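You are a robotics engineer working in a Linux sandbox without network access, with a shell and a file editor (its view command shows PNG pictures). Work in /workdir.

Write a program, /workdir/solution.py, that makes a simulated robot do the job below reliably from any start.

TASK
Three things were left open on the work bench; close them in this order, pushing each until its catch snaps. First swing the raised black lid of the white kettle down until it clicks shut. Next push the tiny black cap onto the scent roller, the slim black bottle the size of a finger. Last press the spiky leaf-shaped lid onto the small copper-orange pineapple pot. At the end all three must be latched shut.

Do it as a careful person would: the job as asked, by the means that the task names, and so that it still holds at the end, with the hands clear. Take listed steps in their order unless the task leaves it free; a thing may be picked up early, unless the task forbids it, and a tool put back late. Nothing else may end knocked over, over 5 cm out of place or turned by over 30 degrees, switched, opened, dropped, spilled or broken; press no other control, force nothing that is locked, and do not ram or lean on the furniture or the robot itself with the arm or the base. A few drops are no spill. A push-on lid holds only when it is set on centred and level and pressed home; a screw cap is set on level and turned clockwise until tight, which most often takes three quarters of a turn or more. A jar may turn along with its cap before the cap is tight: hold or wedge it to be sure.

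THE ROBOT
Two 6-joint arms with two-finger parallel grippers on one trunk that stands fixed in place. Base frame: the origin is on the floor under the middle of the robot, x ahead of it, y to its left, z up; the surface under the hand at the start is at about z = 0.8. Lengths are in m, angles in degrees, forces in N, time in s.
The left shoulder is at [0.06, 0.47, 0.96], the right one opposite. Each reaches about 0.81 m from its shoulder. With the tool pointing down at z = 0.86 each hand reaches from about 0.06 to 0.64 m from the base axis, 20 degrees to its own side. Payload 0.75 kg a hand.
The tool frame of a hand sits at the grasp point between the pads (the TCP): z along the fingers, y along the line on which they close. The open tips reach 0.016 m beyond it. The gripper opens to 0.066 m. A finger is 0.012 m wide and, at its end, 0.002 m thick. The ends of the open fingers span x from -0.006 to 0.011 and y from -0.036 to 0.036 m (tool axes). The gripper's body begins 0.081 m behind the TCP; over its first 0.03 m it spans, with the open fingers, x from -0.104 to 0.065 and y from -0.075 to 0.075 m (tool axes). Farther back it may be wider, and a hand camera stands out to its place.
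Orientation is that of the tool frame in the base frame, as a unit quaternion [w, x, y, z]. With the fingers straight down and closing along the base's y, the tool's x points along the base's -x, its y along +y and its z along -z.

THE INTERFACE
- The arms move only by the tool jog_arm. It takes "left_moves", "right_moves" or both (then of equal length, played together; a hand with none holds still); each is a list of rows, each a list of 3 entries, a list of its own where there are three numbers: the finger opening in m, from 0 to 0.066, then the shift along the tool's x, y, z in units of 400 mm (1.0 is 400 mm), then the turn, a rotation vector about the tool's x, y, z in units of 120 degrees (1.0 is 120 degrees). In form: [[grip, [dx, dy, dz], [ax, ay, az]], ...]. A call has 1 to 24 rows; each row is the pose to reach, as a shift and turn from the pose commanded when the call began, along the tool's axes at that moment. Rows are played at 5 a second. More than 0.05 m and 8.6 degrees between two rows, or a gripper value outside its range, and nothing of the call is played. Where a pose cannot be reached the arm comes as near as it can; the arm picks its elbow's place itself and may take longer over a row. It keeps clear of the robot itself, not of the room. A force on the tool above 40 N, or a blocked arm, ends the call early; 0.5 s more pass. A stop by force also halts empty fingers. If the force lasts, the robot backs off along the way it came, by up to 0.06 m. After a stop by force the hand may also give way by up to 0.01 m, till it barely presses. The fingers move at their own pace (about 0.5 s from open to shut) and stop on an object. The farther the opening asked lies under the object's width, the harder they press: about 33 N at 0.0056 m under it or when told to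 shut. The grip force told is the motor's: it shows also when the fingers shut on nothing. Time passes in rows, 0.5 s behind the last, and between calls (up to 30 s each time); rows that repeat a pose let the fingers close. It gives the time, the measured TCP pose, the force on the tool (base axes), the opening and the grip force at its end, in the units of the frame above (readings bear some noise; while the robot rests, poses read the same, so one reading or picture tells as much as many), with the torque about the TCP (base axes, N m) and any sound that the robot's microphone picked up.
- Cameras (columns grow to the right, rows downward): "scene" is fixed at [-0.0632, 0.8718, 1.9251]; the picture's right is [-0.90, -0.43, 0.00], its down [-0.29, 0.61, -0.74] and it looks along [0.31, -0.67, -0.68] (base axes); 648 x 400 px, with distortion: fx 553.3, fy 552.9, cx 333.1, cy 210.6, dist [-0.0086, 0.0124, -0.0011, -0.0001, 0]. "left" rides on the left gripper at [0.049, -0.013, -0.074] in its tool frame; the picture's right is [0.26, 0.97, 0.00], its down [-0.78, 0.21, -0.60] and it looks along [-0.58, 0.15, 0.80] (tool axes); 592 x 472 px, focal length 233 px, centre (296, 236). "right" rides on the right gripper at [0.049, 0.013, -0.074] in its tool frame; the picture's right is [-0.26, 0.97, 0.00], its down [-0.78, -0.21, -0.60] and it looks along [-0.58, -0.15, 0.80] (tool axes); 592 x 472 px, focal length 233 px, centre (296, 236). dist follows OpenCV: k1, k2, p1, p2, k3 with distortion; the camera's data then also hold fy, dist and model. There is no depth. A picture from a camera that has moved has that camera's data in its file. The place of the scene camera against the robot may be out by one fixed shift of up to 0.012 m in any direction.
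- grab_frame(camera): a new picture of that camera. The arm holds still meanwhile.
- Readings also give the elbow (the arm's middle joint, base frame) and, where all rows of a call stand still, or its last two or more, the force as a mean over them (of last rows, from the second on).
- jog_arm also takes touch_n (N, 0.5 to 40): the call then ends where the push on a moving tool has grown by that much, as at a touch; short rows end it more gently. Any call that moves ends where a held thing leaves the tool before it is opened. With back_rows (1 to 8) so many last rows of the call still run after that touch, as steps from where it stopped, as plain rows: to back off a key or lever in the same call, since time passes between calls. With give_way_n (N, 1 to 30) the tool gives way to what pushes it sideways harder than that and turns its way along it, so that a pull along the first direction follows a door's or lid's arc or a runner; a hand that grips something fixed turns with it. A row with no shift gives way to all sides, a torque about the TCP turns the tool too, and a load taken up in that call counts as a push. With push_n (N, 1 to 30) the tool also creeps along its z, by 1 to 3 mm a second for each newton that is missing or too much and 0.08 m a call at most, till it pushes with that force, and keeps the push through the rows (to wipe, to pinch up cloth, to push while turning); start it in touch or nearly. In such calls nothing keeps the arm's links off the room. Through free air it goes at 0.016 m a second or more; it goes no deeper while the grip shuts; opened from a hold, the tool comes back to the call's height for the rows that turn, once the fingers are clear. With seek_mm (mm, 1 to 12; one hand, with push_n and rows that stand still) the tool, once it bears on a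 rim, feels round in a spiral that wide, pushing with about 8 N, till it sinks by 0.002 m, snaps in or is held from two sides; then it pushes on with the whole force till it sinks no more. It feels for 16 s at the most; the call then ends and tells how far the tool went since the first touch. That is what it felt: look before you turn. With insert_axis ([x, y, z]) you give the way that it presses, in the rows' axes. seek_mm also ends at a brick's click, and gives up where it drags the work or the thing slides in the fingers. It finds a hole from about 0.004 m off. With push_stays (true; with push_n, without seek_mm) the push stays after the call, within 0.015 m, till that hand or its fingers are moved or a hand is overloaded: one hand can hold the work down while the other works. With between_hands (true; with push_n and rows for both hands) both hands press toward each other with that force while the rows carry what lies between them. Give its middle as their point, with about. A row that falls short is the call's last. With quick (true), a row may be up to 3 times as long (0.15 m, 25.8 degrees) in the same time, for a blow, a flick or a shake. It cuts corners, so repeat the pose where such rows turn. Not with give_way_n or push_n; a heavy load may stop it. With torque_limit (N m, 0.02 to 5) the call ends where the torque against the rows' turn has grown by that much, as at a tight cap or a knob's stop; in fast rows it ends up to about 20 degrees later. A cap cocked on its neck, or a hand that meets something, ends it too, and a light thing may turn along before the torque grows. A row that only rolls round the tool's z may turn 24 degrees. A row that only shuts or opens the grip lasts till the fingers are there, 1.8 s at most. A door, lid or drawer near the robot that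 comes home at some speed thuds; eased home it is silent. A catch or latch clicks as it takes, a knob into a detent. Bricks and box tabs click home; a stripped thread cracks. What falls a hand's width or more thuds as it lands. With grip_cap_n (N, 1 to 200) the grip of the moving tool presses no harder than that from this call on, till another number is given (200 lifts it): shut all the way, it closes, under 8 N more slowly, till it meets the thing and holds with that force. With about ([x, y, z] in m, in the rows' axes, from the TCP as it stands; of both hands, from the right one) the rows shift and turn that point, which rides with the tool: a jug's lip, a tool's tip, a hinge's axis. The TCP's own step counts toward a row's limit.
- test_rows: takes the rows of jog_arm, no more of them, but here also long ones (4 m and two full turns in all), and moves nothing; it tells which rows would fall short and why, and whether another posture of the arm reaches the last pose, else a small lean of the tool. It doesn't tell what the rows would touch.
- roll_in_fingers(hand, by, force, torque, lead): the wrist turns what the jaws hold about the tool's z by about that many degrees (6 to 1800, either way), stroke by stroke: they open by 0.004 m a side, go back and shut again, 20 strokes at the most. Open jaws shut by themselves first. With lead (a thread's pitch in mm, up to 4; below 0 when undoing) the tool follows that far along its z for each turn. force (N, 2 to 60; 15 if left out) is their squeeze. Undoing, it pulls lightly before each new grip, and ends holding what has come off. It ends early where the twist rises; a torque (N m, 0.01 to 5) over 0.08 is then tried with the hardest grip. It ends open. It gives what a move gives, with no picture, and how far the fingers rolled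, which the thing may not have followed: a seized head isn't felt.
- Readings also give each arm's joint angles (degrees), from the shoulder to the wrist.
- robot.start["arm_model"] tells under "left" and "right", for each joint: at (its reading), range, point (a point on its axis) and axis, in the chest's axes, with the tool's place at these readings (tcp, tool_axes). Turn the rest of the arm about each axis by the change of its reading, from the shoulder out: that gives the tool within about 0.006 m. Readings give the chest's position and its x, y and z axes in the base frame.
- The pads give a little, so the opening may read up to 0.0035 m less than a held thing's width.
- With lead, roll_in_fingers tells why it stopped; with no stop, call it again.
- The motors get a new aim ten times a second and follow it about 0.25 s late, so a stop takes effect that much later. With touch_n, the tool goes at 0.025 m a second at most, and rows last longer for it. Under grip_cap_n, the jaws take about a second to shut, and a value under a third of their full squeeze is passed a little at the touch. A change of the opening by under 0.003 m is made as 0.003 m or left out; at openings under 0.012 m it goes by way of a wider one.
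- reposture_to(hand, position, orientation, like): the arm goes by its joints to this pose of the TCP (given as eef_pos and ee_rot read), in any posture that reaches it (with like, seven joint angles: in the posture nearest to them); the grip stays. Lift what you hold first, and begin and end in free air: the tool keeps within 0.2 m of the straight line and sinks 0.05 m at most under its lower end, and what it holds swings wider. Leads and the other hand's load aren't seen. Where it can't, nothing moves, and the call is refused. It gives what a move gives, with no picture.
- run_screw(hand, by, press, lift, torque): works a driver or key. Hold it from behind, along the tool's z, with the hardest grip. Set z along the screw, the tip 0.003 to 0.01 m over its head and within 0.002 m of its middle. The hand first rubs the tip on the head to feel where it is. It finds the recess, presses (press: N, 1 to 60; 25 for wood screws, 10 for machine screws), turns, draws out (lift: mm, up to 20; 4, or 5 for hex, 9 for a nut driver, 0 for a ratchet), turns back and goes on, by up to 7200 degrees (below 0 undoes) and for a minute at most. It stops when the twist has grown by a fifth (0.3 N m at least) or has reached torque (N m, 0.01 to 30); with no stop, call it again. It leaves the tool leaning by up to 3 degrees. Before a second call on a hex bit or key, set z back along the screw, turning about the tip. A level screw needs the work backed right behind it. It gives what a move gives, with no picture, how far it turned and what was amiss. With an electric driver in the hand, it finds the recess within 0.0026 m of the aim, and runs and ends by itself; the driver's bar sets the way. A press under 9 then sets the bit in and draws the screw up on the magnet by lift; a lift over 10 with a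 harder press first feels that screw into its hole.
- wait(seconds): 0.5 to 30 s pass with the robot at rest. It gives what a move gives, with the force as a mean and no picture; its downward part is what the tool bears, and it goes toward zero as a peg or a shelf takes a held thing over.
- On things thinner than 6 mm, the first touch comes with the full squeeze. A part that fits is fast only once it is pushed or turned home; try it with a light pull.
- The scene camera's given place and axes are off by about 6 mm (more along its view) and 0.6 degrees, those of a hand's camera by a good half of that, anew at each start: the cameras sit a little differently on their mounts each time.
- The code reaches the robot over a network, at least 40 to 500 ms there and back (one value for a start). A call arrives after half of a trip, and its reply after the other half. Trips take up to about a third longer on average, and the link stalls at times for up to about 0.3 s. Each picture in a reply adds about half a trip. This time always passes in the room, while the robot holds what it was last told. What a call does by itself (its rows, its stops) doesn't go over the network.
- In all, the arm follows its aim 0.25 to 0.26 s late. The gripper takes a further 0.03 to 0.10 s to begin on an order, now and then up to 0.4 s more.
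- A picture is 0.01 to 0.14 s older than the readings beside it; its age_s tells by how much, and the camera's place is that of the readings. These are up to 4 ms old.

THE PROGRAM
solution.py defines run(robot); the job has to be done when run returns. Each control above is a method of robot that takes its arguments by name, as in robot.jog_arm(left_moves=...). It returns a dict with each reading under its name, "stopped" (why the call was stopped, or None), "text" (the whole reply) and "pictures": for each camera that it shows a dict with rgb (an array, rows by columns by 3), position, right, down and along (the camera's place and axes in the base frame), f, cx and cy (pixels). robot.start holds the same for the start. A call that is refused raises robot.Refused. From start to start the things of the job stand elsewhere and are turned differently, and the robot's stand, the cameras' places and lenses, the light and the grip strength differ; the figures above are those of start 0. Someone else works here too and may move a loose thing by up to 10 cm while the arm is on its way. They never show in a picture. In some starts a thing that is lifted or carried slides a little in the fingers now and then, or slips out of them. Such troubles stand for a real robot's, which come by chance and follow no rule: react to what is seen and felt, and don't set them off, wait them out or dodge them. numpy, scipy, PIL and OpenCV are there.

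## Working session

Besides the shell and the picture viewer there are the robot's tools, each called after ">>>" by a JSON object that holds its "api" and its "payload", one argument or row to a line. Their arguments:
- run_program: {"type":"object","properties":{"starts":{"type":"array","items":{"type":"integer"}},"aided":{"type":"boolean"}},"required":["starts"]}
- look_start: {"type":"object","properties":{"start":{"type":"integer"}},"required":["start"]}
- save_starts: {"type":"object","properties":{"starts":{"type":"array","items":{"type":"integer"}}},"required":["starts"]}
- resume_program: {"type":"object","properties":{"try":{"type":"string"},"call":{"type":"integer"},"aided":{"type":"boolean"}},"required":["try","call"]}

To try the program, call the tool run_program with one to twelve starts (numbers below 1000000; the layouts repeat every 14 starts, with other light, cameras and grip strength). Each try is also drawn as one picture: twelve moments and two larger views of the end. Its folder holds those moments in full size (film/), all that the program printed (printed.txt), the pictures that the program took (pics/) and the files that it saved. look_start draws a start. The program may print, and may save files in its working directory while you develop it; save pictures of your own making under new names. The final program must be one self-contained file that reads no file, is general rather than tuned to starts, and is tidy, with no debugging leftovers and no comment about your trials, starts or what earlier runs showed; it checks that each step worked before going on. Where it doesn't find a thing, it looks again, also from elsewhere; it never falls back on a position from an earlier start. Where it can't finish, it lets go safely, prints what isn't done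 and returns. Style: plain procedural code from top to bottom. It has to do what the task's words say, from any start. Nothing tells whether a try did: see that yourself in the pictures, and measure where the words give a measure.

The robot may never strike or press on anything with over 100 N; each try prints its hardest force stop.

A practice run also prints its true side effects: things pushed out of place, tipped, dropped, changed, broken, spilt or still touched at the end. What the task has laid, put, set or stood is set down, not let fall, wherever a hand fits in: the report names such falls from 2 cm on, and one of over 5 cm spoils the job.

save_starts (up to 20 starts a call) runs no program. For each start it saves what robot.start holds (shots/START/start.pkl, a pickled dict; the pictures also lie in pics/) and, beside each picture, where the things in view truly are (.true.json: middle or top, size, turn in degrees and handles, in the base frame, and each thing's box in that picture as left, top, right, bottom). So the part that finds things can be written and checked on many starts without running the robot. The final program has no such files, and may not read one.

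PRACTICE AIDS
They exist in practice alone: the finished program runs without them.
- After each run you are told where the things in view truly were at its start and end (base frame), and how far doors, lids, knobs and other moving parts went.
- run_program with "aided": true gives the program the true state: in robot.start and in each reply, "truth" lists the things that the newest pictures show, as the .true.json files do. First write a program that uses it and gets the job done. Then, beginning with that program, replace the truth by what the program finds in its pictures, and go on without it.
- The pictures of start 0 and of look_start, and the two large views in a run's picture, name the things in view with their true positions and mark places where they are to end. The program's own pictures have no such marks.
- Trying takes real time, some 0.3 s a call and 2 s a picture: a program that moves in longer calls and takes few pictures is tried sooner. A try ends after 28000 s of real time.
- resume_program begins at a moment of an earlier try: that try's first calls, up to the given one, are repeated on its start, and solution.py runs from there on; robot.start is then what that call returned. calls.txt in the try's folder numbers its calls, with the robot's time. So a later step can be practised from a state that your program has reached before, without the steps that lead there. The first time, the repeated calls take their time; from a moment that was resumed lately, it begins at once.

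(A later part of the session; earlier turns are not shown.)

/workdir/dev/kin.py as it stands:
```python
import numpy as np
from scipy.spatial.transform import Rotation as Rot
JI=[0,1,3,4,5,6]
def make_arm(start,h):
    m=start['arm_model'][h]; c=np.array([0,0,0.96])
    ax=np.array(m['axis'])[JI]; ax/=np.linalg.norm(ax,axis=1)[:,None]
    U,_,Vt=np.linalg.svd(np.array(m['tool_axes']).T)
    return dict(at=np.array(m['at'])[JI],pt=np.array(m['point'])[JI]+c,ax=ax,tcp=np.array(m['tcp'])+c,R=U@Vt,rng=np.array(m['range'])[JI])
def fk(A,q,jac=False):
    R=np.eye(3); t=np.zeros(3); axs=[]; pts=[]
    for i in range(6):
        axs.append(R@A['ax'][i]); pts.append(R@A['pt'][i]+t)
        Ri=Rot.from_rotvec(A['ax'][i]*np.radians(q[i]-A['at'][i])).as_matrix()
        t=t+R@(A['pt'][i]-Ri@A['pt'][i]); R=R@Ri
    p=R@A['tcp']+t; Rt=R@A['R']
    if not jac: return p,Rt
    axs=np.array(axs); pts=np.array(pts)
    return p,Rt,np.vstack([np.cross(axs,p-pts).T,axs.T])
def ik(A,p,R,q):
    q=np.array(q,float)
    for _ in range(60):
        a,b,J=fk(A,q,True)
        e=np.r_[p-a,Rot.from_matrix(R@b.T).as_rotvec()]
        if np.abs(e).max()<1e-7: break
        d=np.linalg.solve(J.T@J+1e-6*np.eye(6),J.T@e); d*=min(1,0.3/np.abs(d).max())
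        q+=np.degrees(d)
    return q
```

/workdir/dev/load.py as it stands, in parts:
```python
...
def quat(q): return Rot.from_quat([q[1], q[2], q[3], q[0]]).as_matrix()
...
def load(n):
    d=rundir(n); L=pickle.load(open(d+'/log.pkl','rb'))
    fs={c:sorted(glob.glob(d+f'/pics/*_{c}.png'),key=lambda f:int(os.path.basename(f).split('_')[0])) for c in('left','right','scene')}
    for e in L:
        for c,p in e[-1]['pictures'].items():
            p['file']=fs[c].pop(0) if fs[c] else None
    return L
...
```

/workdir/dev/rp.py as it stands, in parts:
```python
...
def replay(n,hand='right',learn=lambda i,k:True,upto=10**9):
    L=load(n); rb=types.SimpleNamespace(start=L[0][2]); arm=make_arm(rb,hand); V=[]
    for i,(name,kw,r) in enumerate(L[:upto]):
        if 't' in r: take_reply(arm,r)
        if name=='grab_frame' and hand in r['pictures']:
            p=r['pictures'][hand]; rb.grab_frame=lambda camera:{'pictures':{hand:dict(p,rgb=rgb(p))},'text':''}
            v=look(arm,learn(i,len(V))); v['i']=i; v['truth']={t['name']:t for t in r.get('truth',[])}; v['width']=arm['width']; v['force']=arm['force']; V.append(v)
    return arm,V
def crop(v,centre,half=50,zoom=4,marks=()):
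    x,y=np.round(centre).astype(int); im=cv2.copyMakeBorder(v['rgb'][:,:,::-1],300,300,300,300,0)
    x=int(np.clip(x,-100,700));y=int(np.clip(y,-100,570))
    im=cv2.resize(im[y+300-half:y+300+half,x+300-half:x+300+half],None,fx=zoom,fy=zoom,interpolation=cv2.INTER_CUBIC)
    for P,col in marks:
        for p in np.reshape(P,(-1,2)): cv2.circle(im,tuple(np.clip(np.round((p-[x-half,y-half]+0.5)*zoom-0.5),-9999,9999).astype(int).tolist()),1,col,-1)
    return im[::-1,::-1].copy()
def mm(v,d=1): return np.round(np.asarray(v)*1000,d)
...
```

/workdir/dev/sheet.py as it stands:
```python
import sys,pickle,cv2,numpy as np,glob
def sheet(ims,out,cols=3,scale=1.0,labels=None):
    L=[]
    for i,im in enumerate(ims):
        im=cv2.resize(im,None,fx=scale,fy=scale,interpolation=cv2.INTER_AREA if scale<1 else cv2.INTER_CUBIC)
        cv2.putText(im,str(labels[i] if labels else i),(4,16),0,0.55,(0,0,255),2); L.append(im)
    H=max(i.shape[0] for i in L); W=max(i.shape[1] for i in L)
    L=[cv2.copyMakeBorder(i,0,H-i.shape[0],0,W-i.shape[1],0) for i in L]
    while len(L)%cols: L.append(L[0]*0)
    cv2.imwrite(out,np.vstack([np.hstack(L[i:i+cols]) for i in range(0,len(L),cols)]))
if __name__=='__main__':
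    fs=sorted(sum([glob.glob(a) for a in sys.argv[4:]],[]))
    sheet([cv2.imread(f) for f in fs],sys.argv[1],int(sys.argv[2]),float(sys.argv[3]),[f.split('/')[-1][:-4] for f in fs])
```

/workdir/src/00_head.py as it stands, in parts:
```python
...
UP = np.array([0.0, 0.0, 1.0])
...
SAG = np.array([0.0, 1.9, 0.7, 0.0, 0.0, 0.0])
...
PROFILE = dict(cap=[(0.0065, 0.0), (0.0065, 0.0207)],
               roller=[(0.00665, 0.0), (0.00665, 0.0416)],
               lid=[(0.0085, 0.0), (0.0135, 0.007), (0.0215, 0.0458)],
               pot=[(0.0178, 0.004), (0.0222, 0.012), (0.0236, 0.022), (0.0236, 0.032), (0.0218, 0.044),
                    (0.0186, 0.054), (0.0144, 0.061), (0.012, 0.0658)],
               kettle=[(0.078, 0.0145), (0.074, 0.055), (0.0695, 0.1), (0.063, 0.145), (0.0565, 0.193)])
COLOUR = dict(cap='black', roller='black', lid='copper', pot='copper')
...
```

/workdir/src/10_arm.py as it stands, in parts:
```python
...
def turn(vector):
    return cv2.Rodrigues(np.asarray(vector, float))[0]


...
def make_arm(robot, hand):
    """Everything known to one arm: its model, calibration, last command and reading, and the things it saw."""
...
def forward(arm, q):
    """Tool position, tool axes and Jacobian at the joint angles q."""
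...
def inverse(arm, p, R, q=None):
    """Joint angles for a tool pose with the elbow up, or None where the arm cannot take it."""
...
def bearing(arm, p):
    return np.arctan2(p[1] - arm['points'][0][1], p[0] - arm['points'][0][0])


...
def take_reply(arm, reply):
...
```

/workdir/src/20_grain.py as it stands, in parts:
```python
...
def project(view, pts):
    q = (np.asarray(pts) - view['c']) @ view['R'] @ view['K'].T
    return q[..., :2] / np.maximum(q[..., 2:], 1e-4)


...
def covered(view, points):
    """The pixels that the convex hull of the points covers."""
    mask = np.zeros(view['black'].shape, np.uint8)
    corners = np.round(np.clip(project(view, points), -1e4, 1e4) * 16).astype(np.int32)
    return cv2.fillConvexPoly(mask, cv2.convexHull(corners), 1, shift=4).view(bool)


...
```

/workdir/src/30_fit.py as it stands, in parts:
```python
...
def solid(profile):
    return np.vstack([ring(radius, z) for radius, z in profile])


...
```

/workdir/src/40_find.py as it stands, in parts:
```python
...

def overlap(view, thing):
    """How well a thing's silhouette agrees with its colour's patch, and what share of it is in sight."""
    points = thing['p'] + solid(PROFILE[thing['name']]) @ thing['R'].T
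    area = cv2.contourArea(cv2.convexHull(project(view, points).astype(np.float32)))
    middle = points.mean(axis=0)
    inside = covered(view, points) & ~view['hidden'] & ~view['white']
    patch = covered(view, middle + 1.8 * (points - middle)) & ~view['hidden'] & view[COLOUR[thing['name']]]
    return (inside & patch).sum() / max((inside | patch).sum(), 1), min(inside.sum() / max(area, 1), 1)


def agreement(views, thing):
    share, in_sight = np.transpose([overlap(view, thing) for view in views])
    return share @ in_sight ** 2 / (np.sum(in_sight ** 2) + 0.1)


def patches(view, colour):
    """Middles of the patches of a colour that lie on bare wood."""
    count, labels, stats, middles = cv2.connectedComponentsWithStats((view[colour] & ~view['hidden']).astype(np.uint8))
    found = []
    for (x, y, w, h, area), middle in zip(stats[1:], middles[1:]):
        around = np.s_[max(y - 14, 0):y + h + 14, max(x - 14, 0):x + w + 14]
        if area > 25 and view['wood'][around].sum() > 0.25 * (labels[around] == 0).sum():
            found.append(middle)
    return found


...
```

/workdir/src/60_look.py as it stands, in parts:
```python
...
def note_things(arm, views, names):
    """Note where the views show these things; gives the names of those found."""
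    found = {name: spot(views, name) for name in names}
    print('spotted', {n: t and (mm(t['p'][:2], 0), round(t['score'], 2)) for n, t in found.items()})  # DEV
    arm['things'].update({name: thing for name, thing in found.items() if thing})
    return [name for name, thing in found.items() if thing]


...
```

>>> {"api": "run_program", "payload": {
  "starts": [1,3,9,10],
  "aided": true
}}

```text
start 1: the program ran to its end; ended at 172 s after 143 calls; force stops 0; side effects: none; picture: runs/012_start1/film.png
truly, at the start (base frame, m): kettle lid middle [0.397, 0.129, 1.056], turned to 81.9 degrees (shut 0.0, open 82.0); scent roller middle [0.431, -0.202, 0.824], turned 56.0 degrees; pineapple pot middle [0.595, -0.339, 0.833], turned -110.0 degrees; roller cap middle [0.4, -0.17, 0.81], turned 0.0 degrees; kettle switch middle [0.395, 0.227, 0.822], turned to -0.0 degrees (shut 0.0, open 14.0); pineapple lid middle [0.47, -0.39, 0.823], turned 0.0 degrees
truly, at the end (base frame, m): kettle lid middle [0.447, 0.129, 0.999], turned to -0.0 degrees (shut 0.0, open 82.0); scent roller middle [0.431, -0.202, 0.824], turned 56.0 degrees; pineapple pot middle [0.595, -0.338, 0.833], turned -110.0 degrees; roller cap middle [0.431, -0.202, 0.853], turned 45.0 degrees; pineapple lid middle [0.595, -0.338, 0.883], turned 2.0 degrees; add key middle [0.531, -0.505, 0.859], slid to -0.0 (shut 0.0, open 0.002); start key middle [0.531, -0.545, 0.859], slid to -0.0 (shut 0.0, open 0.002); hold timer middle [0.525, -0.545, 0.829], turned -90.0 degrees; kettle switch middle [0.395, 0.227, 0.822], turned to 0.0 degrees (shut 0.0, open 14.0); clear key middle [0.531, -0.585, 0.859], slid to -0.0 (shut 0.0, open 0.002); kettle middle [0.419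, 0.13, 0.898], turned -180.0 degrees; mat spray trigger middle [0.71, -0.519, 0.98], turned to -0.0 degrees (shut 0.0, open 20.0)
truly, parts that move: kettle lid turns from 0 (shut) to 82 (open) degrees: 81.9 at the start, -0 to 81.9 on the way, -0 at the end; kettle switch turns from 0 (shut) to 14 (open) degrees: -0 at the start, -0 to -0 on the way, 0 at the end; add key slides from 0 (shut) to 2 (open) mm: -0 at the start, -0 to -0 on the way, -0 at the end; start key slides from 0 (shut) to 2 (open) mm: -0 at the start, -0 to -0 on the way, -0 at the end; mat spray trigger turns from 0 (shut) to 20 (open) degrees: -0 at the start, -0 to -0 on the way, -0 at the end; clear key slides from 0 (shut) to 2 (open) mm: -0 at the start, -0 to -0 on the way, -0 at the end
All three are latched.

start 3: the program ran to its end; ended at 120 s after 89 calls; force stops 0; side effects: oil roller is still touched; oil roller does not stay where it was left; picture: runs/012_start3/film.png
truly, at the start (base frame, m): kettle lid middle [0.397, 0.129, 1.056], turned to 81.9 degrees (shut 0.0, open 82.0); scent roller middle [0.457, -0.239, 0.824], turned 79.0 degrees; pineapple pot middle [0.565, -0.34, 0.833], turned 0.0 degrees; roller cap middle [0.4, -0.17, 0.81], turned 0.0 degrees; kettle switch middle [0.395, 0.227, 0.822], turned to -0.0 degrees (shut 0.0, open 14.0)
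truly, at the end (base frame, m): kettle lid middle [0.447, 0.129, 0.999], turned to -0.0 degrees (shut 0.0, open 82.0); scent roller middle [0.459, -0.238, 0.898], turned 79.0 degrees; pineapple pot middle [0.565, -0.34, 0.833], turned 0.0 degrees; roller cap middle [0.4, -0.17, 0.81], turned 0.0 degrees; pineapple lid middle [0.47, -0.39, 0.823], turned 0.0 degrees; middle bench drawer middle [0.45, -0.15, 0.668], slid to 0.0 (shut 0.0, open 0.36); add key middle [0.531, -0.505, 0.859], slid to -0.0 (shut 0.0, open 0.002); start key middle [0.531, -0.545, 0.859], slid to -0.0 (shut 0.0, open 0.002); hold timer middle [0.525, -0.545, 0.829], turned -90.0 degrees; sponge middle [0.625, -0.525, 0.816]; clear key middle [0.531, -0.585, 0.859], slid to -0.0 (shut 0.0, open 0.002); kettle middle [0.419, 0.13, 0.898], turned -180.0 degrees; mat spray trigger middle [0.71, -0.519, 0.98], turned to -0.0 degrees (shut 0.0, open 20.0); kettle switch middle [0.395, 0.227, 0.822], turned to 0.0 degrees (shut 0.0, open 14.0); mat spray middle [0.74, -0.515, 0.912], turned 8.0 degrees; strap ring middle [0.497, -0.645, 0.802], turned 0.0 degrees
truly, parts that move: kettle lid turns from 0 (shut) to 82 (open) degrees: 81.9 at the start, -0 to 81.9 on the way, -0 at the end; kettle switch turns from 0 (shut) to 14 (open) degrees: -0 at the start, -0 to -0 on the way, 0 at the end; add key slides from 0 (shut) to 2 (open) mm: -0 at the start, -0 to -0 on the way, -0 at the end; start key slides from 0 (shut) to 2 (open) mm: -0 at the start, -0 to -0 on the way, -0 at the end; middle bench drawer slides from 0 (shut) to 360 (open) mm: 0 at the start, 0 to 0 on the way, 0 at the end; mat spray trigger turns from 0 (shut) to 20 (open) degrees: -0 at the start, -0 to -0 on the way, -0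 at the end; clear key slides from 0 (shut) to 2 (open) mm: -0 at the start, -0 to -0 on the way, -0 at the end
Not done: the roller is not where it was

start 9: the program ran to its end; ended at 208 s after 173 calls; force stops 0; side effects: none; picture: runs/012_start9/film.png
truly, at the start (base frame, m): kettle lid middle [0.397, 0.129, 1.056], turned to 81.9 degrees (shut 0.0, open 82.0); scent roller middle [0.48, 0.018, 0.824], turned 26.0 degrees; pineapple pot middle [0.547, -0.218, 0.833], turned 26.0 degrees; roller cap middle [0.4, -0.17, 0.81], turned 0.0 degrees; pineapple lid middle [0.47, -0.39, 0.823], turned 0.0 degrees; kettle switch middle [0.395, 0.227, 0.822], turned to -0.0 degrees (shut 0.0, open 14.0)
truly, at the end (base frame, m): kettle lid middle [0.447, 0.129, 0.999], turned to -0.0 degrees (shut 0.0, open 82.0); scent roller middle [0.479, 0.016, 0.824], turned 26.0 degrees; pineapple pot middle [0.547, -0.218, 0.833], turned 26.0 degrees; pineapple lid middle [0.547, -0.218, 0.883], turned 15.0 degrees; add key middle [0.531, -0.505, 0.859], slid to -0.0 (shut 0.0, open 0.002); kettle switch middle [0.395, 0.227, 0.822], turned to 0.0 degrees (shut 0.0, open 14.0); start key middle [0.531, -0.545, 0.859], slid to -0.0 (shut 0.0, open 0.002); roller cap middle [0.479, 0.016, 0.853], turned -2.0 degrees; hold timer middle [0.525, -0.545, 0.829], turned -90.0 degrees; clear key middle [0.531, -0.585, 0.859], slid to -0.0 (shut 0.0, open 0.002); kettle middle [0.419, 0.13, 0.898], turned -180.0 degrees
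truly, parts that move: kettle lid turns from 0 (shut) to 82 (open) degrees: 81.9 at the start, -0 to 81.9 on the way, -0 at the end; kettle switch turns from 0 (shut) to 14 (open) degrees: -0 at the start, -0 to -0 on the way, 0 at the end; add key slides from 0 (shut) to 2 (open) mm: -0 at the start, -0 to -0 on the way, -0 at the end; start key slides from 0 (shut) to 2 (open) mm: -0 at the start, -0 to -0 on the way, -0 at the end; mat spray trigger turns from 0 (shut) to 20 (open) degrees: -0 at the start, -0 to -0 on the way, -0 at the end; clear key slides from 0 (shut) to 2 (open) mm: -0 at the start, -0 to -0 on the way, -0 at the end
All three are latched.

start 10: the program ran to its end; ended at 124 s after 77 calls; force stops 0; side effects: oil roller is still touched; picture: runs/012_start10/film.png
truly, at the start (base frame, m): kettle lid middle [0.397, 0.129, 1.056], turned to 81.9 degrees (shut 0.0, open 82.0); scent roller middle [0.415, -0.143, 0.824], turned -92.0 degrees; pineapple pot middle [0.596, -0.206, 0.833], turned 1.0 degrees; roller cap middle [0.4, -0.17, 0.81], turned 0.0 degrees; pineapple lid middle [0.47, -0.39, 0.823], turned 0.0 degrees; kettle switch middle [0.395, 0.227, 0.822], turned to -0.0 degrees (shut 0.0, open 14.0)
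truly, at the end (base frame, m): kettle lid middle [0.447, 0.129, 0.999], turned to -0.0 degrees (shut 0.0, open 82.0); scent roller middle [0.415, -0.142, 0.898], turned -92.0 degrees; pineapple pot middle [0.596, -0.206, 0.833], turned 1.0 degrees; roller cap middle [0.4, -0.17, 0.81], turned 0.0 degrees; pineapple lid middle [0.47, -0.39, 0.823], turned 0.0 degrees; kettle middle [0.419, 0.13, 0.898], turned -180.0 degrees; kettle switch middle [0.395, 0.227, 0.822], turned to 0.0 degrees (shut 0.0, open 14.0); hold timer middle [0.525, -0.545, 0.829], turned -90.0 degrees
truly, parts that move: kettle lid turns from 0 (shut) to 82 (open) degrees: 81.9 at the start, -0 to 81.9 on the way, -0 at the end; kettle switch turns from 0 (shut) to 14 (open) degrees: -0 at the start, -0 to -0 on the way, 0 at the end; add key slides from 0 (shut) to 2 (open) mm: -0 at the start, -0 to -0 on the way, -0 at the end; start key slides from 0 (shut) to 2 (open) mm: -0 at the start, -0 to -0 on the way, -0 at the end; clear key slides from 0 (shut) to 2 (open) mm: -0 at the start, -0 to -0 on the way, -0 at the end
Not done: the roller is not where it was
```

```bash
cd /workdir/runs; cat 012_start9/dev.txt | cut -c1-150; echo; sed -n '11,32p' 012_start3/dev.txt | cut -c1-200
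```

```text
calibration [-0.1 -0.3  0.8  3.7 -1.   0.1  0.3 -0.6] [ 2.8 -1.4  2.3] 8
kettle [434.4 126.7  -1.6  82.2] -0.87 73571
kettle [434.  126.6  -1.6  81.4] -0.91 18626
kettle [433.4 128.   -0.9   4.8] -0.83 20312
   lower 4 [-0.6 -0.2 -0.3] [ 1.  -2.2  6.7]
   push 3 [ 0.2  0.1 -2.4] [ 1.1 -1.5  6.1]
  !! 32 44.0 {'heard': 'click'}
   push 6 [-0.   0.5 -4.8] [-0.4  0.4  5.3]
kettle [434.4 127.6  -0.7   1.3] -0.85 19740
calibration [-0.4  0.4 -5.7 -1.8  0.3  0.3  0.  -0.5] [-3.8 -0.9  1.9] 7
kettle [470.  121.    4.2  -3.3] -0.75 24808
spotted {'cap': (array([ 414., -185.]), 0.68), 'roller': None, 'lid': (array([ 480., -410.]), 0.77), 'pot': (array([ 558., -238.]), 0.91)}
calibration [-0.5  1.  -5.7 -1.8  0.3  0.5 -0.7  0. ] [-3.9 -0.8  1.6] 13
spotted {'roller': (array([498.,   1.]), 0.61)}
  roller [500.1   1.3] moved [1.7 0.5] [0.86]
  roller [500.2   1.6] moved [0.  0.4] [0.85]
  roller [500.1   1.5] moved [-0.1 -0.1] [0.85]
  cap [ 414.  -184.9] moved [-0.4 -0. ] [0.98]
  cap [ 413.8 -184.9] moved [-0.2  0. ] [0.97]
  cap [ 413.8 -184.9] moved [-0. -0.] [0.97]
plan [(10, inf), (14, inf), (18, 28.2), (22, 11.1), (26, 4.6), (30, 4.5), (35, 7.0), (40, 9.4)]
  cap [ 413.8 -184.9] moved [-0.1  0. ] [1.]
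   lower 11 [0.2 0.2 0.8] [-6.2 -5.2 -2. ]
  cap [ 412.6 -184.1] moved [-1.1  0.7] [1.]
      T 87 roller cap [0.401, -0.171, 0.811] 0
   held [ 7.8  0.1 21.8] change [ 0.5 -1.4  0. ] tilt [0.  0.1] [0.77] w 0.0126 z 0.0
      T 89 roller cap [0.405, -0.172, 0.9] 1
   held [ 7.9  0.1 21.9] change [-0.1 -0.  -0.1] tilt [0.9 0.1] [0.77] w 0.0126 z 90.3
      T 91 roller cap [0.481, 0.014, 0.915] 0
      T 92 roller cap [0.483, 0.018, 0.89] 0
   held [ 8.   0.1 21.8] change [-0.1 -0.   0.1] tilt [-0.4  0.1] [0.77] w 0.0126 z 78.1
  roller [498.6   1.1] moved [-1.5 -0.3] [0.79]
      T 94 roller cap [0.48, 0.018, 0.876] 1
      T 95 roller cap [0.479, 0.017, 0.869] 0
      T 96 roller cap [0.48, 0.018, 0.866] 1
      T 97 roller cap [0.479, 0.017, 0.863] 1
      T 98 roller cap [0.479, 0.017, 0.861] 0
      T 100 roller cap [0.479, 0.017, 0.858] 0
      T 101 roller cap [0.479, 0.017, 0.861] 0
      T 102 roller cap [0.48, 0.018, 0.862] 0
   lower 9 [ 0.3 -0.3  0.3] [-16.9 -16.9  -0.7]
   held [ 7.9  0.1 21.6] change [-0.   0.   0.2] tilt [0.  0.1] [0.76] w 0.0126 z 50.2
      T 105 roller cap [0.48, 0.018, 0.861] 0
      T 107 roller cap [0.48, 0.018, 0.86] 0
      T 108 roller cap [0.48, 0.017, 0.857] 0
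   lower 5 [0.3 0.2 2.9] [4.9 5.4 4.2]
      T 109 scent roller [0.479, 0.017, 0.824] 0
      T 109 roller cap [0.479, 0.017, 0.855] 0
   in [-0.5 -0.6  2. ] [2.6 3.5 3.8]
   in [-0.5 -0.7  1.8] [-1.1  0.5  3. ]
   in [-0.5 -0.7  1.8] [-1.1  0.5  3. ]
      T 112 roller cap [0.48, 0.017, 0.854] 0
   push 3 [-0.  -0.1  1. ] [-3.1 -2.8  3.6]
      T 113 roller cap [0.479, 0.017, 0.854] 0
   push 6 [-0.1 -0.5  0.7] [ 7.7  8.7 10.8]
      T 114 scent roller [0.479, 0.016, 0.824] 0
      T 114 roller cap [0.479, 0.016, 0.853] 0
  !! 114 140.0 {'heard': 'snap'}
   push 9 [-0.5 -0.9 -0.1] [-1.9 -2.1 11.5]
  sits [ 0.1 -1.6 -0. ] [0.8]
  pot [ 559.6 -237. ] moved [1.4 0.9] [1.   0.85]
  pot [ 559.5 -237. ] moved [-0.1  0.1] [1.   0.83]
  pot [ 559.5 -237. ] moved [ 0. -0.] [1.   0.84]
  lid [ 477.6 -406.7] moved [-2.8  3.3] [0.78 0.04]
  lid [ 477.7 -406.7] moved [ 0.1 -0. ] [0.84 0.15]
  lid [ 477.6 -406.7] moved [-0.  0.] [0.81 0.1 ]
plan [(10, 0.9), (14, 0.2), (18, 0.0), (22, 0.2), (26, 1.0), (30, 3.2), (35, 7.0), (40, 9.9)]
  lid [ 477.8 -406.6] moved [0.1 0.1] [0.91 0.12]
   lower 4 [ 0.7  0.2 -0.7] [3.4 0.9 5.9]
  lid [ 477.2 -406.3] moved [-0.5  0.4] [0.92 0.25]
      T 138 pineapple lid [0.47, -0.391, 0.823] 1
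   held [12.7  0.8 42.6] change [-0.6 -0.8  0. ] tilt [-0.  -0.8] [0.8  0.23] w 0.0391 z 0.0
      T 140 pineapple lid [0.467, -0.396, 0.906] 2
      T 141 pineapple lid [0.466, -0.396, 0.906] 2
   held [12.7  0.7 42.7] change [-0.  -0.  -0.1] tilt [ 2.1 -0.8] [0.79 0.4 ] w 0.0391 z 83.2
      T 142 pineapple lid [0.546, -0.22, 0.925] 0
      T 143 pineapple lid [0.549, -0.219, 0.917] 1
   held [12.4  0.7 42.6] change [0.2 0.  0.2] tilt [-0.9 -0.8] [0.77 0.35] w 0.0391 z 93.7
  pot [ 559.2 -236.9] moved [-0.3  0.1] [0.95 0.78]
      T 145 pineapple lid [0.547, -0.219, 0.906] 1
      T 146 pineapple lid [0.546, -0.219, 0.899] 1
      T 147 pineapple lid [0.547, -0.218, 0.895] 1
      T 148 pineapple lid [0.546, -0.218, 0.892] 1
      T 149 pineapple lid [0.546, -0.218, 0.891] 1
      T 150 pineapple lid [0.546, -0.218, 0.89] 0
      T 151 pineapple lid [0.546, -0.218, 0.891] 0
      T 152 pineapple lid [0.546, -0.219, 0.892] 0
      T 153 pineapple lid [0.547, -0.219, 0.892] 0
   lower 9 [-0.1  0.2 -0.2] [-17.4  -7.4  -2.8]
   held [12.5  0.7 42.5] change [-0.1  0.   0.1] tilt [-0.2 -0.8] [0.78 0.18] w 0.0391 z 68.9
      T 156 pineapple lid [0.547, -0.219, 0.891] 0
      T 157 pineapple lid [0.548, -0.218, 0.891] 0
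      T 159 pineapple lid [0.547, -0.218, 0.888] 0
   lower 5 [-0.5 -0.   1.4] [6.  2.1 4.2]
      T 160 pineapple lid [0.547, -0.218, 0.887] 1
   in [ 0.2 -0.1  3.9] [4.4 1.3 4.7]
      T 161 pineapple lid [0.548, -0.218, 0.886] 1
   in [0.7 0.4 3.1] [2.9 0.5 5.1]
      T 162 pineapple pot [0.548, -0.218, 0.833] 0
      T 162 pineapple lid [0.548, -0.218, 0.885] 1
   in [1.1 0.8 1.8] [3.5 0.6 6.6]
      T 163 pineapple pot [0.547, -0.218, 0.833] 0
      T 164 pineapple lid [0.548, -0.218, 0.884] 1
   push 3 [0.3 0.5 3.2] [2.2 0.6 7. ]
      T 165 pineapple lid [0.547, -0.218, 0.883] 0
  !! 165 196.0 {'heard': 'snap'}
   push 6 [0.1 0.5 2.1] [ 6.5  2.1 11.2]
  sits [1.  0.2 0.3] [0.9 0. ]
All three are latched.

calibration [ 0.1 -0.2 -0.8  1.3  3.3  0.   0.1 -0.2] [ 0.7 -3.8 -3.8] 7
kettle [446.9 129.2   2.8   0.4] -0.87 23531
spotted {'cap': (array([ 456., -241.]), 0.65), 'roller': None, 'lid': (array([ 469., -394.]), 0.78), 'pot': (array([ 559., -343.]), 0.89)}
calibration [ 0.1  0.  -0.8  1.3  3.3  0.  -0.  -0.1] [ 0.7 -3.8 -3.8] 13
spotted {'roller': (array([ 453., -242.]), 0.63)}
  roller [ 453.  -241.2] moved [0.3 0.9] [0.77]
  roller [ 453.  -241.1] moved [-0.   0.1] [0.76]
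  roller [ 453.  -241.1] moved [ 0. -0.] [0.77]
  cap [ 453.  -241.2] moved [-3.1 -0.1] [0.63]
  cap [ 452.8 -241.2] moved [-0.1  0. ] [0.67]
  cap [ 452.8 -241.2] moved [ 0. -0.] [0.66]
plan [(10, 6.7), (14, 6.3), (18, 6.1), (22, 6.2), (26, 7.2), (30, 9.9), (35, 15.5), (40, 19.9)]
  cap [ 452.9 -241.1] moved [0.  0.1] [0.73]
   lower 5 [ 0.2  0.7 -0.5] [3.4 2.5 6.2]
  cap [ 452.5 -241. ] moved [-0.3  0. ] [0.74]
   held [ 5.5  0.4 23.7] change [0.3 0.4 0. ] tilt [-0.   0.2] [0.51] w 0.0125 z 0.0
      T 84 scent roller [0.453, -0.241, 0.902] 2
      T 85 scent roller [0.452, -0.241, 0.902] 2
   held [ 5.6  0.4 23.7] change [-0. -0. -0.] tilt [2.6 0.2] [0.47] w 0.0125 z 78.0
      T 86 scent roller [0.454, -0.241, 0.909] 2
      T 87 scent roller [0.459, -0.238, 0.899] 1
      T 88 scent roller [0.459, -0.238, 0.898] 1
```

```bash
cd /workdir/dev; export OMP_NUM_THREADS=1; cat > cmdlog.py <<'E'
from rp import *
from load import quat
def cmdlog(n,hand='right'):
    L=load(n); rb=types.SimpleNamespace(start=L[0][2]); arm=make_arm(rb,hand); out=[]; cmd=None
    for i,(name,kw,r) in enumerate(L):
        rows=None
        if name=='reposture_to' and kw['hand']==hand: cmd=(np.array(kw['position']),quat(kw['orientation'])); rows=[cmd]
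        elif name=='jog_arm' and hand+'_moves' in kw:
            rows=[(cmd[0]+cmd[1]@np.array(x[1])*.4, cmd[1]@turn(np.radians(np.array(x[2])*120))) for x in kw[hand+'_moves']]; cmd=rows[-1]
        if rows is None: continue
        take_reply(arm,r); qc=inverse(arm,*cmd,arm['q']); p0,R0,J=forward(arm,arm['q'])
        out.append(dict(i=i,t=r['t'],q=arm['q'],qc=qc,p=arm['p_read'],pc=cmd[0],J=J,f=arm['force'],n=len(rows),rows=rows,R=quat(r[hand+'_ee_rot']),Rc=cmd[1],p0=p0))
    return arm,out
if __name__=='__main__':
    arm,O=cmdlog((int(sys.argv[1]),int(sys.argv[2])))
    for a,o in zip(O,O[1:]):
        if int(sys.argv[3])<=o['i']<=int(sys.argv[4]):
            b=turn(UP*bearing(arm,o['p']))
            print(o['i'],o['t'],o['n'],'dcmd',mm((o['pc']-a['pc'])@b),'dp',mm((o['p']-a['p'])@b),'dqc',(o['qc']-a['qc'])[[0,1,2,4]],'lag',(o['qc']-SAG*o['J'][2]-o['q'])[[0,1,2,4]].round(1))
E
python cmdlog.py 12 9 72 114;  python cmdlog.py 12 1 120 140
```

```text
72 98.1 3 dcmd [ 0.9 -3.8 -9.4] dp [ -0.6  -3.3 -24.9] dqc [ -2.9   -2.77   9.45 -15.37] lag [-0.2 -1.2  0.1 -0. ]
73 99.8 4 dcmd [  1.7  -2.5 -54.8] dp [  2.6  -2.8 -39.6] dqc [ 0.    6.49  3.47 -9.58] lag [ 0.1  0.8  0.1 -0.3]
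75 101.6 4 dcmd [ -1.2  -0.1 -20.6] dp [ -0.3  -0.2 -20.2] dqc [-0.03  2.6   1.2  -3.34] lag [-0.1  0.7  0.3 -0.3]
76 102.7 2 dcmd [ -0.6  -1.  -10.9] dp [ -0.3  -0.5 -10.6] dqc [-0.16  1.46  0.51 -1.6 ] lag [-0.1  0.8  0.3 -0.3]
77 103.5 1 dcmd [-0.1 -0.8 -5.5] dp [-0.9 -0.8 -6.2] dqc [-0.13  0.79  0.17 -0.73] lag [-0.1  0.8  0.2 -0.3]
78 104.4 1 dcmd [ 0.9 -0.3 -4. ] dp [ 0.2 -0.2 -4.4] dqc [-0.03  0.7  -0.1  -0.47] lag [-0.1  0.8 -0.  -0.2]
79 105.3 1 dcmd [ 0.8 -0.2 -0.2] dp [-0.5  0.2 -1.6] dqc [-0.02  0.14 -0.19  0.04] lag [-0.1  0.7 -0.2 -0.2]
80 106.1 1 dcmd [ 1.3 -0.3  1.4] dp [-0.4 -0.7 -1.2] dqc [-0.03 -0.04 -0.33  0.31] lag [-0.1  0.6 -0.5  0.1]
81 107.0 1 dcmd [1.6 0.2 2.5] dp [ 1.4 -0.4  1.1] dqc [ 0.06 -0.17 -0.43  0.46] lag [ 0.   0.3 -0.5  0.3]
82 107.8 1 dcmd [0.4 0.6 1.4] dp [-0.1  0.1  0.1] dqc [ 0.1  -0.15 -0.12  0.19] lag [ 0.1  0.2 -0.5  0.1]
83 108.6 1 dcmd [0.5 0.6 1.3] dp [ 0.2 -0.3  0.3] dqc [ 0.09 -0.13 -0.14  0.18] lag [ 0.2  0.  -0.6  0.1]
84 109.5 1 dcmd [0.3 0.8 1. ] dp [0.1 0.  0.1] dqc [ 0.13 -0.11 -0.09  0.11] lag [ 0.2 -0.1 -0.5  0.2]
85 110.4 1 dcmd [0.1 0.8 0.9] dp [-0.2  0.9  0. ] dqc [ 0.13 -0.11 -0.05  0.08] lag [ 0.3 -0.2 -0.5  0.2]
87 112.2 4 dcmd [0. 0. 0.] dp [0.4 0.2 0.3] dqc [ 0. -0. -0. -0.] lag [ 0.2 -0.2 -0.5  0.2]
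89 114.5 7 dcmd [  0.   0. 100.] dp [ 0.9  0.2 89.8] dqc [  0.   -11.81  -6.24  16.55] lag [ 0.2 -1.2 -0.7  0.5]
91 117.3 9 dcmd [186.2  68.2   2.7] dp [186.7  65.8  14.2] dqc [ 10.88  34.1  -55.71  20.63] lag [ 0.2  1.3 -1.3  0.3]
92 118.6 3 dcmd [  1.   -1.  -30.1] dp [  3.9   0.4 -25.7] dqc [ 0.    1.51  3.06 -4.57] lag [ 0.1  0.7  0.6 -0.8]
94 120.2 3 dcmd [ -2.    2.1 -13.5] dp [ -1.5   1.9 -13.7] dqc [ 0.21  0.26  2.18 -2.44] lag [ 0.2  0.6  0.7 -0.7]
95 121.2 2 dcmd [-0.4 -0.2 -7. ] dp [-0.8 -0.2 -7. ] dqc [-0.02  0.32  0.78 -1.1 ] lag [ 0.1  0.7  0.6 -0.8]
96 122.1 1 dcmd [ 0.3 -0.2 -3.5] dp [ 0.5 -0.2 -3.4] dqc [-0.02  0.29  0.16 -0.44] lag [ 0.1  0.6  0.6 -0.6]
97 123.0 1 dcmd [-0.1 -0.1 -3. ] dp [-0.7  0.2 -2.2] dqc [-0.01  0.17  0.28 -0.45] lag [ 0.1  0.8  0.4 -0.6]
98 123.8 1 dcmd [ 0.5 -0.4 -1.4] dp [ 0.1 -0.1 -2.1] dqc [-0.04  0.2  -0.1  -0.1 ] lag [ 0.1  0.8  0.3 -0.6]
99 124.7 1 dcmd [ 0.5 -0.3  0.7] dp [-0.1  0.  -0.3] dqc [-0.04  0.06 -0.25  0.2 ] lag [ 0.   0.9  0.  -0.4]
100 125.5 1 dcmd [ 0.6 -0.4  1. ] dp [-0.3  0.3 -2.5] dqc [-0.04  0.07 -0.33  0.26] lag [-0.   0.7 -0.3 -0.1]
101 126.4 1 dcmd [ 0.9 -0.6  3. ] dp [0.6 0.  2.6] dqc [-0.06  0.01 -0.61  0.61] lag [-0.1  0.7 -0.3 -0.2]
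102 127.2 1 dcmd [ 0.4 -0.5  1. ] dp [ 0.5 -0.1  0.7] dqc [-0.05  0.03 -0.26  0.23] lag [-0.1  0.6 -0.3 -0.2]
104 128.4 1 dcmd [-0.   0.  -1.2] dp [ 0.3 -0.2  0.2] dqc [ 0.    0.07  0.09 -0.16] lag [-0.1  0.7 -0.2 -0.4]
105 129.2 1 dcmd [-0.2 -0.2 -2. ] dp [ 0.   0.  -0.6] dqc [-0.03  0.08  0.25 -0.33] lag [-0.1  0.6  0.2 -0.7]
106 130.1 1 dcmd [-0.2 -0.2 -1.4] dp [ 0.8 -0.3 -0.3] dqc [-0.03  0.05  0.2  -0.24] lag [-0.2  0.7  0.3 -0.5]
107 130.9 1 dcmd [-1.  -0.  -1.2] dp [-0.2 -0.1 -1. ] dqc [-0.01 -0.15  0.5  -0.35] lag [-0.2  0.5  0.6 -0.7]
108 131.8 1 dcmd [-0.8 -0.  -0.2] dp [-1.3 -0.1 -3.1] dqc [-0.01 -0.17  0.35 -0.18] lag [-0.2  0.4  0.4 -0.5]
109 132.7 1 dcmd [-0. -0. -3.] dp [-0.4 -0.2 -2.1] dqc [ 0.    0.2   0.22 -0.42] lag [-0.2  0.6  0.2 -0.5]
110 133.6 1 dcmd [ 0.  0. -1.] dp [-0.1 -0.1 -0.2] dqc [ 0.    0.07  0.07 -0.13] lag [-0.1  0.6  0.3 -0.6]
112 135.9 7 dcmd [ 0. -0.  0.] dp [ 0.4 -0.  -0.7] dqc [-0. -0.  0. -0.] lag [-0.1  0.5  0.1 -0.1]
113 137.9 7 dcmd [ -4.1   0.2 -11.9] dp [-0.3 -0.1 -0.2] dqc [0.   0.81 0.32 0.44] lag [0.  1.4 0.4 0.2]
114 140.0 7 dcmd [ -4.3   0.2 -11.8] dp [-0.6 -0.  -0.9] dqc [0.   0.81 0.32 0.44] lag [-0.1  2.2  0.7  0.6]
121 148.2 6 dcmd [132.8  20.8   8.4] dp [133.8  17.1  19.6] dqc [  2.76  23.24 -35.81  11.9 ] lag [ 0.2  0.5 -0.4 -0.2]
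122 149.2 2 dcmd [  0.3   0.  -12. ] dp [ 4.2  0.7 -5.7] dqc [-0.    0.59  1.37 -1.97] lag [ 0.1  0.4  0.8 -0.7]
124 150.6 3 dcmd [ -1.8   1.1 -13.1] dp [ -3.1   1.2 -13.5] dqc [ 0.13  0.31  2.07 -2.37] lag [ 0.1  0.6  0.5 -0.5]
125 151.7 2 dcmd [ 0.6  0.1 -6.4] dp [-0.   0.4 -6.8] dqc [ 0.01  0.47  0.48 -0.95] lag [ 0.   0.7  0.3 -0.5]
126 152.5 1 dcmd [ 0.6 -0.2 -3. ] dp [ 0.7  0.  -2.7] dqc [-0.03  0.3   0.09 -0.39] lag [ 0.   0.7  0.3 -0.5]
127 153.3 1 dcmd [ 0.1 -0.2 -3. ] dp [ 0.5  0.3 -3.1] dqc [-0.03  0.19  0.28 -0.47] lag [-0.   0.6  0.5 -0.6]
128 154.2 1 dcmd [-0.3 -0.5 -0.2] dp [-0.3 -0.1 -0.8] dqc [-0.05 -0.04  0.1  -0.06] lag [-0.1  0.6  0.5 -0.6]
130 155.2 1 dcmd [ 0.  -0.7 -1.7] dp [ 0.1 -0.1 -0.5] dqc [-0.08  0.11  0.15 -0.26] lag [-0.1  0.6  0.6 -0.6]
131 156.1 1 dcmd [-0.1 -0.3 -0.9] dp [-0.   0.2 -0.8] dqc [-0.03  0.04  0.11 -0.15] lag [-0.2  0.6  0.5 -0.7]
132 156.9 1 dcmd [ 0.  0. -3.] dp [ 0.1 -0.1 -3.5] dqc [ 0.    0.19  0.28 -0.47] lag [-0.2  0.6  0.5 -0.6]
133 157.7 1 dcmd [ 0.   0.  -2.6] dp [ 0.1  0.1 -2.1] dqc [ 0.    0.16  0.24 -0.4 ] lag [-0.2  0.7  0.5 -0.5]
135 160.0 7 dcmd [-0.  0.  0.] dp [ 0.2 -0.3 -1.5] dqc [-0. -0.  0. -0.] lag [-0.2  0.7  0.1  0.1]
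136 160.8 1 dcmd [ 0. -0.  0.] dp [ 0.2 -0.   0. ] dqc [-0.  0. -0.  0.] lag [-0.2  0.8  0.   0.3]
137 162.5 4 dcmd [0. 0. 0.] dp [-1.8 -0.2 -1.1] dqc [ 0. -0.  0. -0.] lag [-0.2  0.6 -0.1 -0.1]
138 164.3 6 dcmd [ 0.  0. 70.] dp [-0.9  0.1 44.8] dqc [-0.   -3.28 -8.31 11.59] lag [-0.2 -1.7 -0.4 -0.1]
139 165.9 3 dcmd [  1.2   0.3 -17.3] dp [  4.1  -0.4 -10.8] dqc [ 0.1  -0.22  4.09 -5.51] lag [-0.1 -1.5  0.5 -0.2]
```

```bash
cd /workdir/dev; export OMP_NUM_THREADS=1; cat > a12.py <<'E'
from rp import *
for s,P in ((3,[(453,-241),(396.5,-172.5)]),(9,[(500,1.5),(414,-185)])):
    arm,V=replay((12,s),'right',upto=52); del arm['robot']; V=V[:7]; pickle.dump((arm,V),open(f'/tmp/s{s}.pkl','wb'))
    for p in P:
        for n in ('roller','cap'):
            t=dict(name=n,p=np.r_[np.array(p)/1e3,.8],R=np.eye(3)); print(p,n,round(agreement(V,t),2),np.array([overlap(v,t) for v in V]).T.ravel())
    print([len(patches(v,'black')) for v in V])
E
python a12.py
```

```text
(453, -241) roller 0.51 [0.44 0.49 0.7  0.   0.37 0.62 1.   1.   0.99 0.   0.77 0.58]
(453, -241) cap 0.52 [0.55 0.56 0.6  0.   0.29 0.65 1.   1.   1.   0.   0.87 0.86]
(396.5, -172.5) roller 0.4 [0.35 0.37 0.43 0.   0.45 0.42 1.   1.   1.   0.   1.   1.  ]
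(396.5, -172.5) cap 0.62 [0.51 0.55 0.63 0.   0.71 0.76 1.   1.   1.   0.   1.   1.  ]
[9, 10, 6, 3, 3, 5]
(500, 1.5) roller 0.63 [0.   0.66 0.61 0.69 0.3  0.   0.   0.   0.82 1.   1.   0.15 0.   0.  ]
(500, 1.5) cap 0.6 [0.   0.62 0.6  0.65 0.49 0.   0.   0.   0.89 1.   1.   0.27 0.   0.  ]
(414, -185) roller 0.42 [0.37 0.4  0.47 0.   0.5  0.43 0.   1.   1.   1.   0.   1.   1.   0.  ]
(414, -185) cap 0.67 [0.57 0.59 0.73 0.   0.77 0.78 0.   1.   1.   1.   0.   1.   1.   0.  ]
[8, 10, 5, 5, 3, 6, 5]
```

```bash
cd /workdir; export OMP_NUM_THREADS=1; python - <<'E'
p='src/40_find.py'; s=open(p).read()
a=s.index("def overlap("); b=s.index("def agreement(")
s=s[:a]+'''def patch_labels(view, colour):
    """The patches of a colour, each with a number of its own."""
    if colour + ' labels' not in view:
        mask = cv2.dilate(np.uint8(view[colour] & ~view['hidden']), cv2.getStructuringElement(cv2.MORPH_CROSS, (3, 3)))
        view[colour + ' labels'] = cv2.connectedComponentsWithStats(mask)[1:]
    return view[colour + ' labels']


def overlap(view, thing):
    """How well a thing's silhouette agrees with the patch it lies on, and what share of it is in sight."""
    points = thing['p'] + solid(PROFILE[thing['name']]) @ thing['R'].T
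    inside = covered(view, points) & ~view['hidden'] & ~view['white']
    if not inside.any():
        return 0.0, 0.0
    labels = patch_labels(view, COLOUR[thing['name']])[0]
    number = np.argmax(np.bincount(labels[inside], minlength=2)[1:]) + 1
    patch = covered(view, 3 * points - 2 * points.mean(axis=0)) & (labels == number) & ~view['white']
    area = cv2.contourArea(cv2.convexHull(project(view, points).astype(np.float32)))
    return (inside & patch).sum() / (inside | patch).sum(), min(inside.sum() / max(area, 1), 1)


'''+s[b:]
s=s.replace("    count, labels, stats, middles = cv2.connectedComponentsWithStats((view[colour] & ~view['hidden']).astype(np.uint8))\n","    labels, stats, middles = patch_labels(view, colour)\n").replace("if area > 25 and","if area > 45 and")
open(p,'w').write(s)
E
cd dev; cat > a12.py <<'E'
from rp import *
for s,P in ((3,[(453,-241),(396.5,-172.5)]),(9,[(500,1.5),(414,-185)])):
    arm,V=pickle.load(open(f'/tmp/s{s}.pkl','rb'))
    for p in P:
        for n in ('roller','cap'):
            t=dict(name=n,p=np.r_[np.array(p)/1e3,.8],R=np.eye(3)); print(p,n,round(agreement(V,t),2),np.array([overlap(v,t) for v in V]).T.ravel())
    t=time.time(); note_things(arm,V,COLOUR); print(time.time()-t)
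for s in (1,7,9):
    arm,V=pickle.load(open(f'/tmp/r{s}.pkl','rb')); arm['things']={}
    note_things(arm,V[:7],COLOUR)
    for i in range(7,15): note_things(arm,V[i:i+1],COLOUR)
E
python a12.py | sed 's/array//g'
```

```text
(453, -241) roller 0.64 [0.64 0.67 0.77 0.   0.46 0.67 1.   1.   0.99 0.   0.77 0.58]
(453, -241) cap 0.59 [0.69 0.67 0.61 0.   0.31 0.67 1.   1.   1.   0.   0.87 0.86]
(396.5, -172.5) roller 0.51 [0.52 0.53 0.54 0.   0.5  0.49 1.   1.   1.   0.   1.   1.  ]
(396.5, -172.5) cap 0.75 [0.76 0.75 0.76 0.   0.76 0.83 1.   1.   1.   0.   1.   1.  ]
spotted {'cap': (([ 398., -171.]), 0.83), 'roller': (([ 454., -240.]), 0.66), 'lid': (([ 470., -394.]), 0.8), 'pot': (([ 561., -342.]), 0.92)}
0.4929392337799072
(500, 1.5) roller 0.8 [0.   0.77 0.83 0.88 0.62 0.   0.   0.   0.82 1.   1.   0.15 0.   0.  ]
(500, 1.5) cap 0.65 [0.   0.59 0.7  0.72 0.63 0.   0.   0.   0.89 1.   1.   0.27 0.   0.  ]
(414, -185) roller 0.55 [0.54 0.56 0.59 0.   0.58 0.52 0.   1.   1.   1.   0.   1.   1.   0.  ]
(414, -185) cap 0.86 [0.82 0.83 0.91 0.   0.9  0.91 0.   1.   1.   1.   0.   1.   1.   0.  ]
spotted {'cap': (([ 414., -185.]), 0.86), 'roller': (([499.,   0.]), 0.81), 'lid': (([ 480., -410.]), 0.8), 'pot': (([ 558., -238.]), 0.94)}
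0.5764579772949219
spotted {'cap': (([ 399., -169.]), 0.93), 'roller': (([ 430., -201.]), 0.81), 'lid': (([ 471., -391.]), 0.8), 'pot': (([ 593., -337.]), 0.94)}
spotted {'cap': (([ 399., -169.]), 0.85), 'roller': (([ 430., -201.]), 0.69), 'lid': None, 'pot': (([ 593., -338.]), 0.83)}
spotted {'cap': (([ 399., -169.]), 0.85), 'roller': (([ 430., -201.]), 0.77), 'lid': None, 'pot': (([ 582., -337.]), 0.68)}
spotted {'cap': (([ 399., -169.]), 0.84), 'roller': (([ 430., -201.]), 0.83), 'lid': None, 'pot': (([ 592., -337.]), 0.84)}
spotted {'cap': (([ 399., -169.]), 0.86), 'roller': (([ 430., -201.]), 0.83), 'lid': (([ 581., -324.]), 0.63), 'pot': None}
spotted {'cap': None, 'roller': None, 'lid': None, 'pot': (([ 592., -338.]), 0.81)}
spotted {'cap': None, 'roller': None, 'lid': None, 'pot': (([ 663., -344.]), 0.88)}
spotted {'cap': None, 'roller': None, 'lid': (([ 470., -389.]), 0.76), 'pot': (([ 669., -345.]), 0.86)}
spotted {'cap': None, 'roller': None, 'lid': (([ 470., -389.]), 0.76), 'pot': (([ 667., -345.]), 0.83)}
spotted {'cap': (([ 401., -223.]), 0.87), 'roller': (([ 448., -281.]), 0.83), 'lid': (([ 472., -447.]), 0.78), 'pot': (([ 512., -294.]), 0.93)}
spotted {'cap': (([ 401., -222.]), 0.81), 'roller': (([ 447., -281.]), 0.78), 'lid': (([ 471., -436.]), 0.59), 'pot': (([ 511., -294.]), 0.85)}
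spotted {'cap': (([ 401., -222.]), 0.82), 'roller': (([ 447., -281.]), 0.82), 'lid': None, 'pot': (([ 511., -294.]), 0.86)}
spotted {'cap': (([ 401., -223.]), 0.84), 'roller': (([ 448., -281.]), 0.87), 'lid': (([ 504., -295.]), 0.69), 'pot': None}
spotted {'cap': (([ 401., -223.]), 0.85), 'roller': (([ 448., -281.]), 0.82), 'lid': (([ 497., -295.]), 0.62), 'pot': None}
spotted {'cap': None, 'roller': None, 'lid': None, 'pot': (([ 511., -294.]), 0.81)}
spotted {'cap': None, 'roller': None, 'lid': None, 'pot': (([ 512., -294.]), 0.83)}
spotted {'cap': (([ 500., -577.]), 0.55), 'roller': None, 'lid': (([ 471., -444.]), 0.76), 'pot': (([ 512., -292.]), 0.79)}
spotted {'cap': None, 'roller': None, 'lid': (([ 471., -444.]), 0.76), 'pot': (([ 507., -295.]), 0.69)}
spotted {'cap': (([ 414., -185.]), 0.88), 'roller': (([498.,   1.]), 0.76), 'lid': (([ 480., -409.]), 0.78), 'pot': (([ 557., -236.]), 0.94)}
spotted {'cap': (([382., 151.]), 0.61), 'roller': (([499.,   1.]), 0.77), 'lid': None, 'pot': None}
spotted {'cap': None, 'roller': (([498.,   1.]), 0.8), 'lid': None, 'pot': None}
spotted {'cap': (([ 414., -184.]), 0.84), 'roller': None, 'lid': (([ 537., -240.]), 0.53), 'pot': None}
spotted {'cap': (([ 414., -185.]), 0.86), 'roller': (([501.,  11.]), 0.48), 'lid': None, 'pot': None}
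spotted {'cap': None, 'roller': None, 'lid': None, 'pot': (([ 557., -238.]), 0.82)}
spotted {'cap': None, 'roller': None, 'lid': None, 'pot': (([ 557., -238.]), 0.83)}
spotted {'cap': None, 'roller': None, 'lid': (([ 479., -408.]), 0.76), 'pot': None}
spotted {'cap': None, 'roller': None, 'lid': (([ 479., -408.]), 0.76), 'pot': None}
```

```bash
cd /workdir/dev; export OMP_NUM_THREADS=1; cat > a12.py <<'E'
from rp import *
arm,V=pickle.load(open(f'/tmp/s3.pkl','rb')); ims=[]
for P in ([.453,-.241,.82],[.3965,-.1725,.81]):
  for mode in (0,1):
    for v in V:
        w=v if mode==0 else dict(v,rgb=np.uint8(np.dstack([v['black'],v['white'],v['hidden']]))*200)
        ims.append(crop(w,project(v,P),25,4.5))
sheet(ims,'../v/a.png',6)
E
python a12.py
```

```text
(no output)
```

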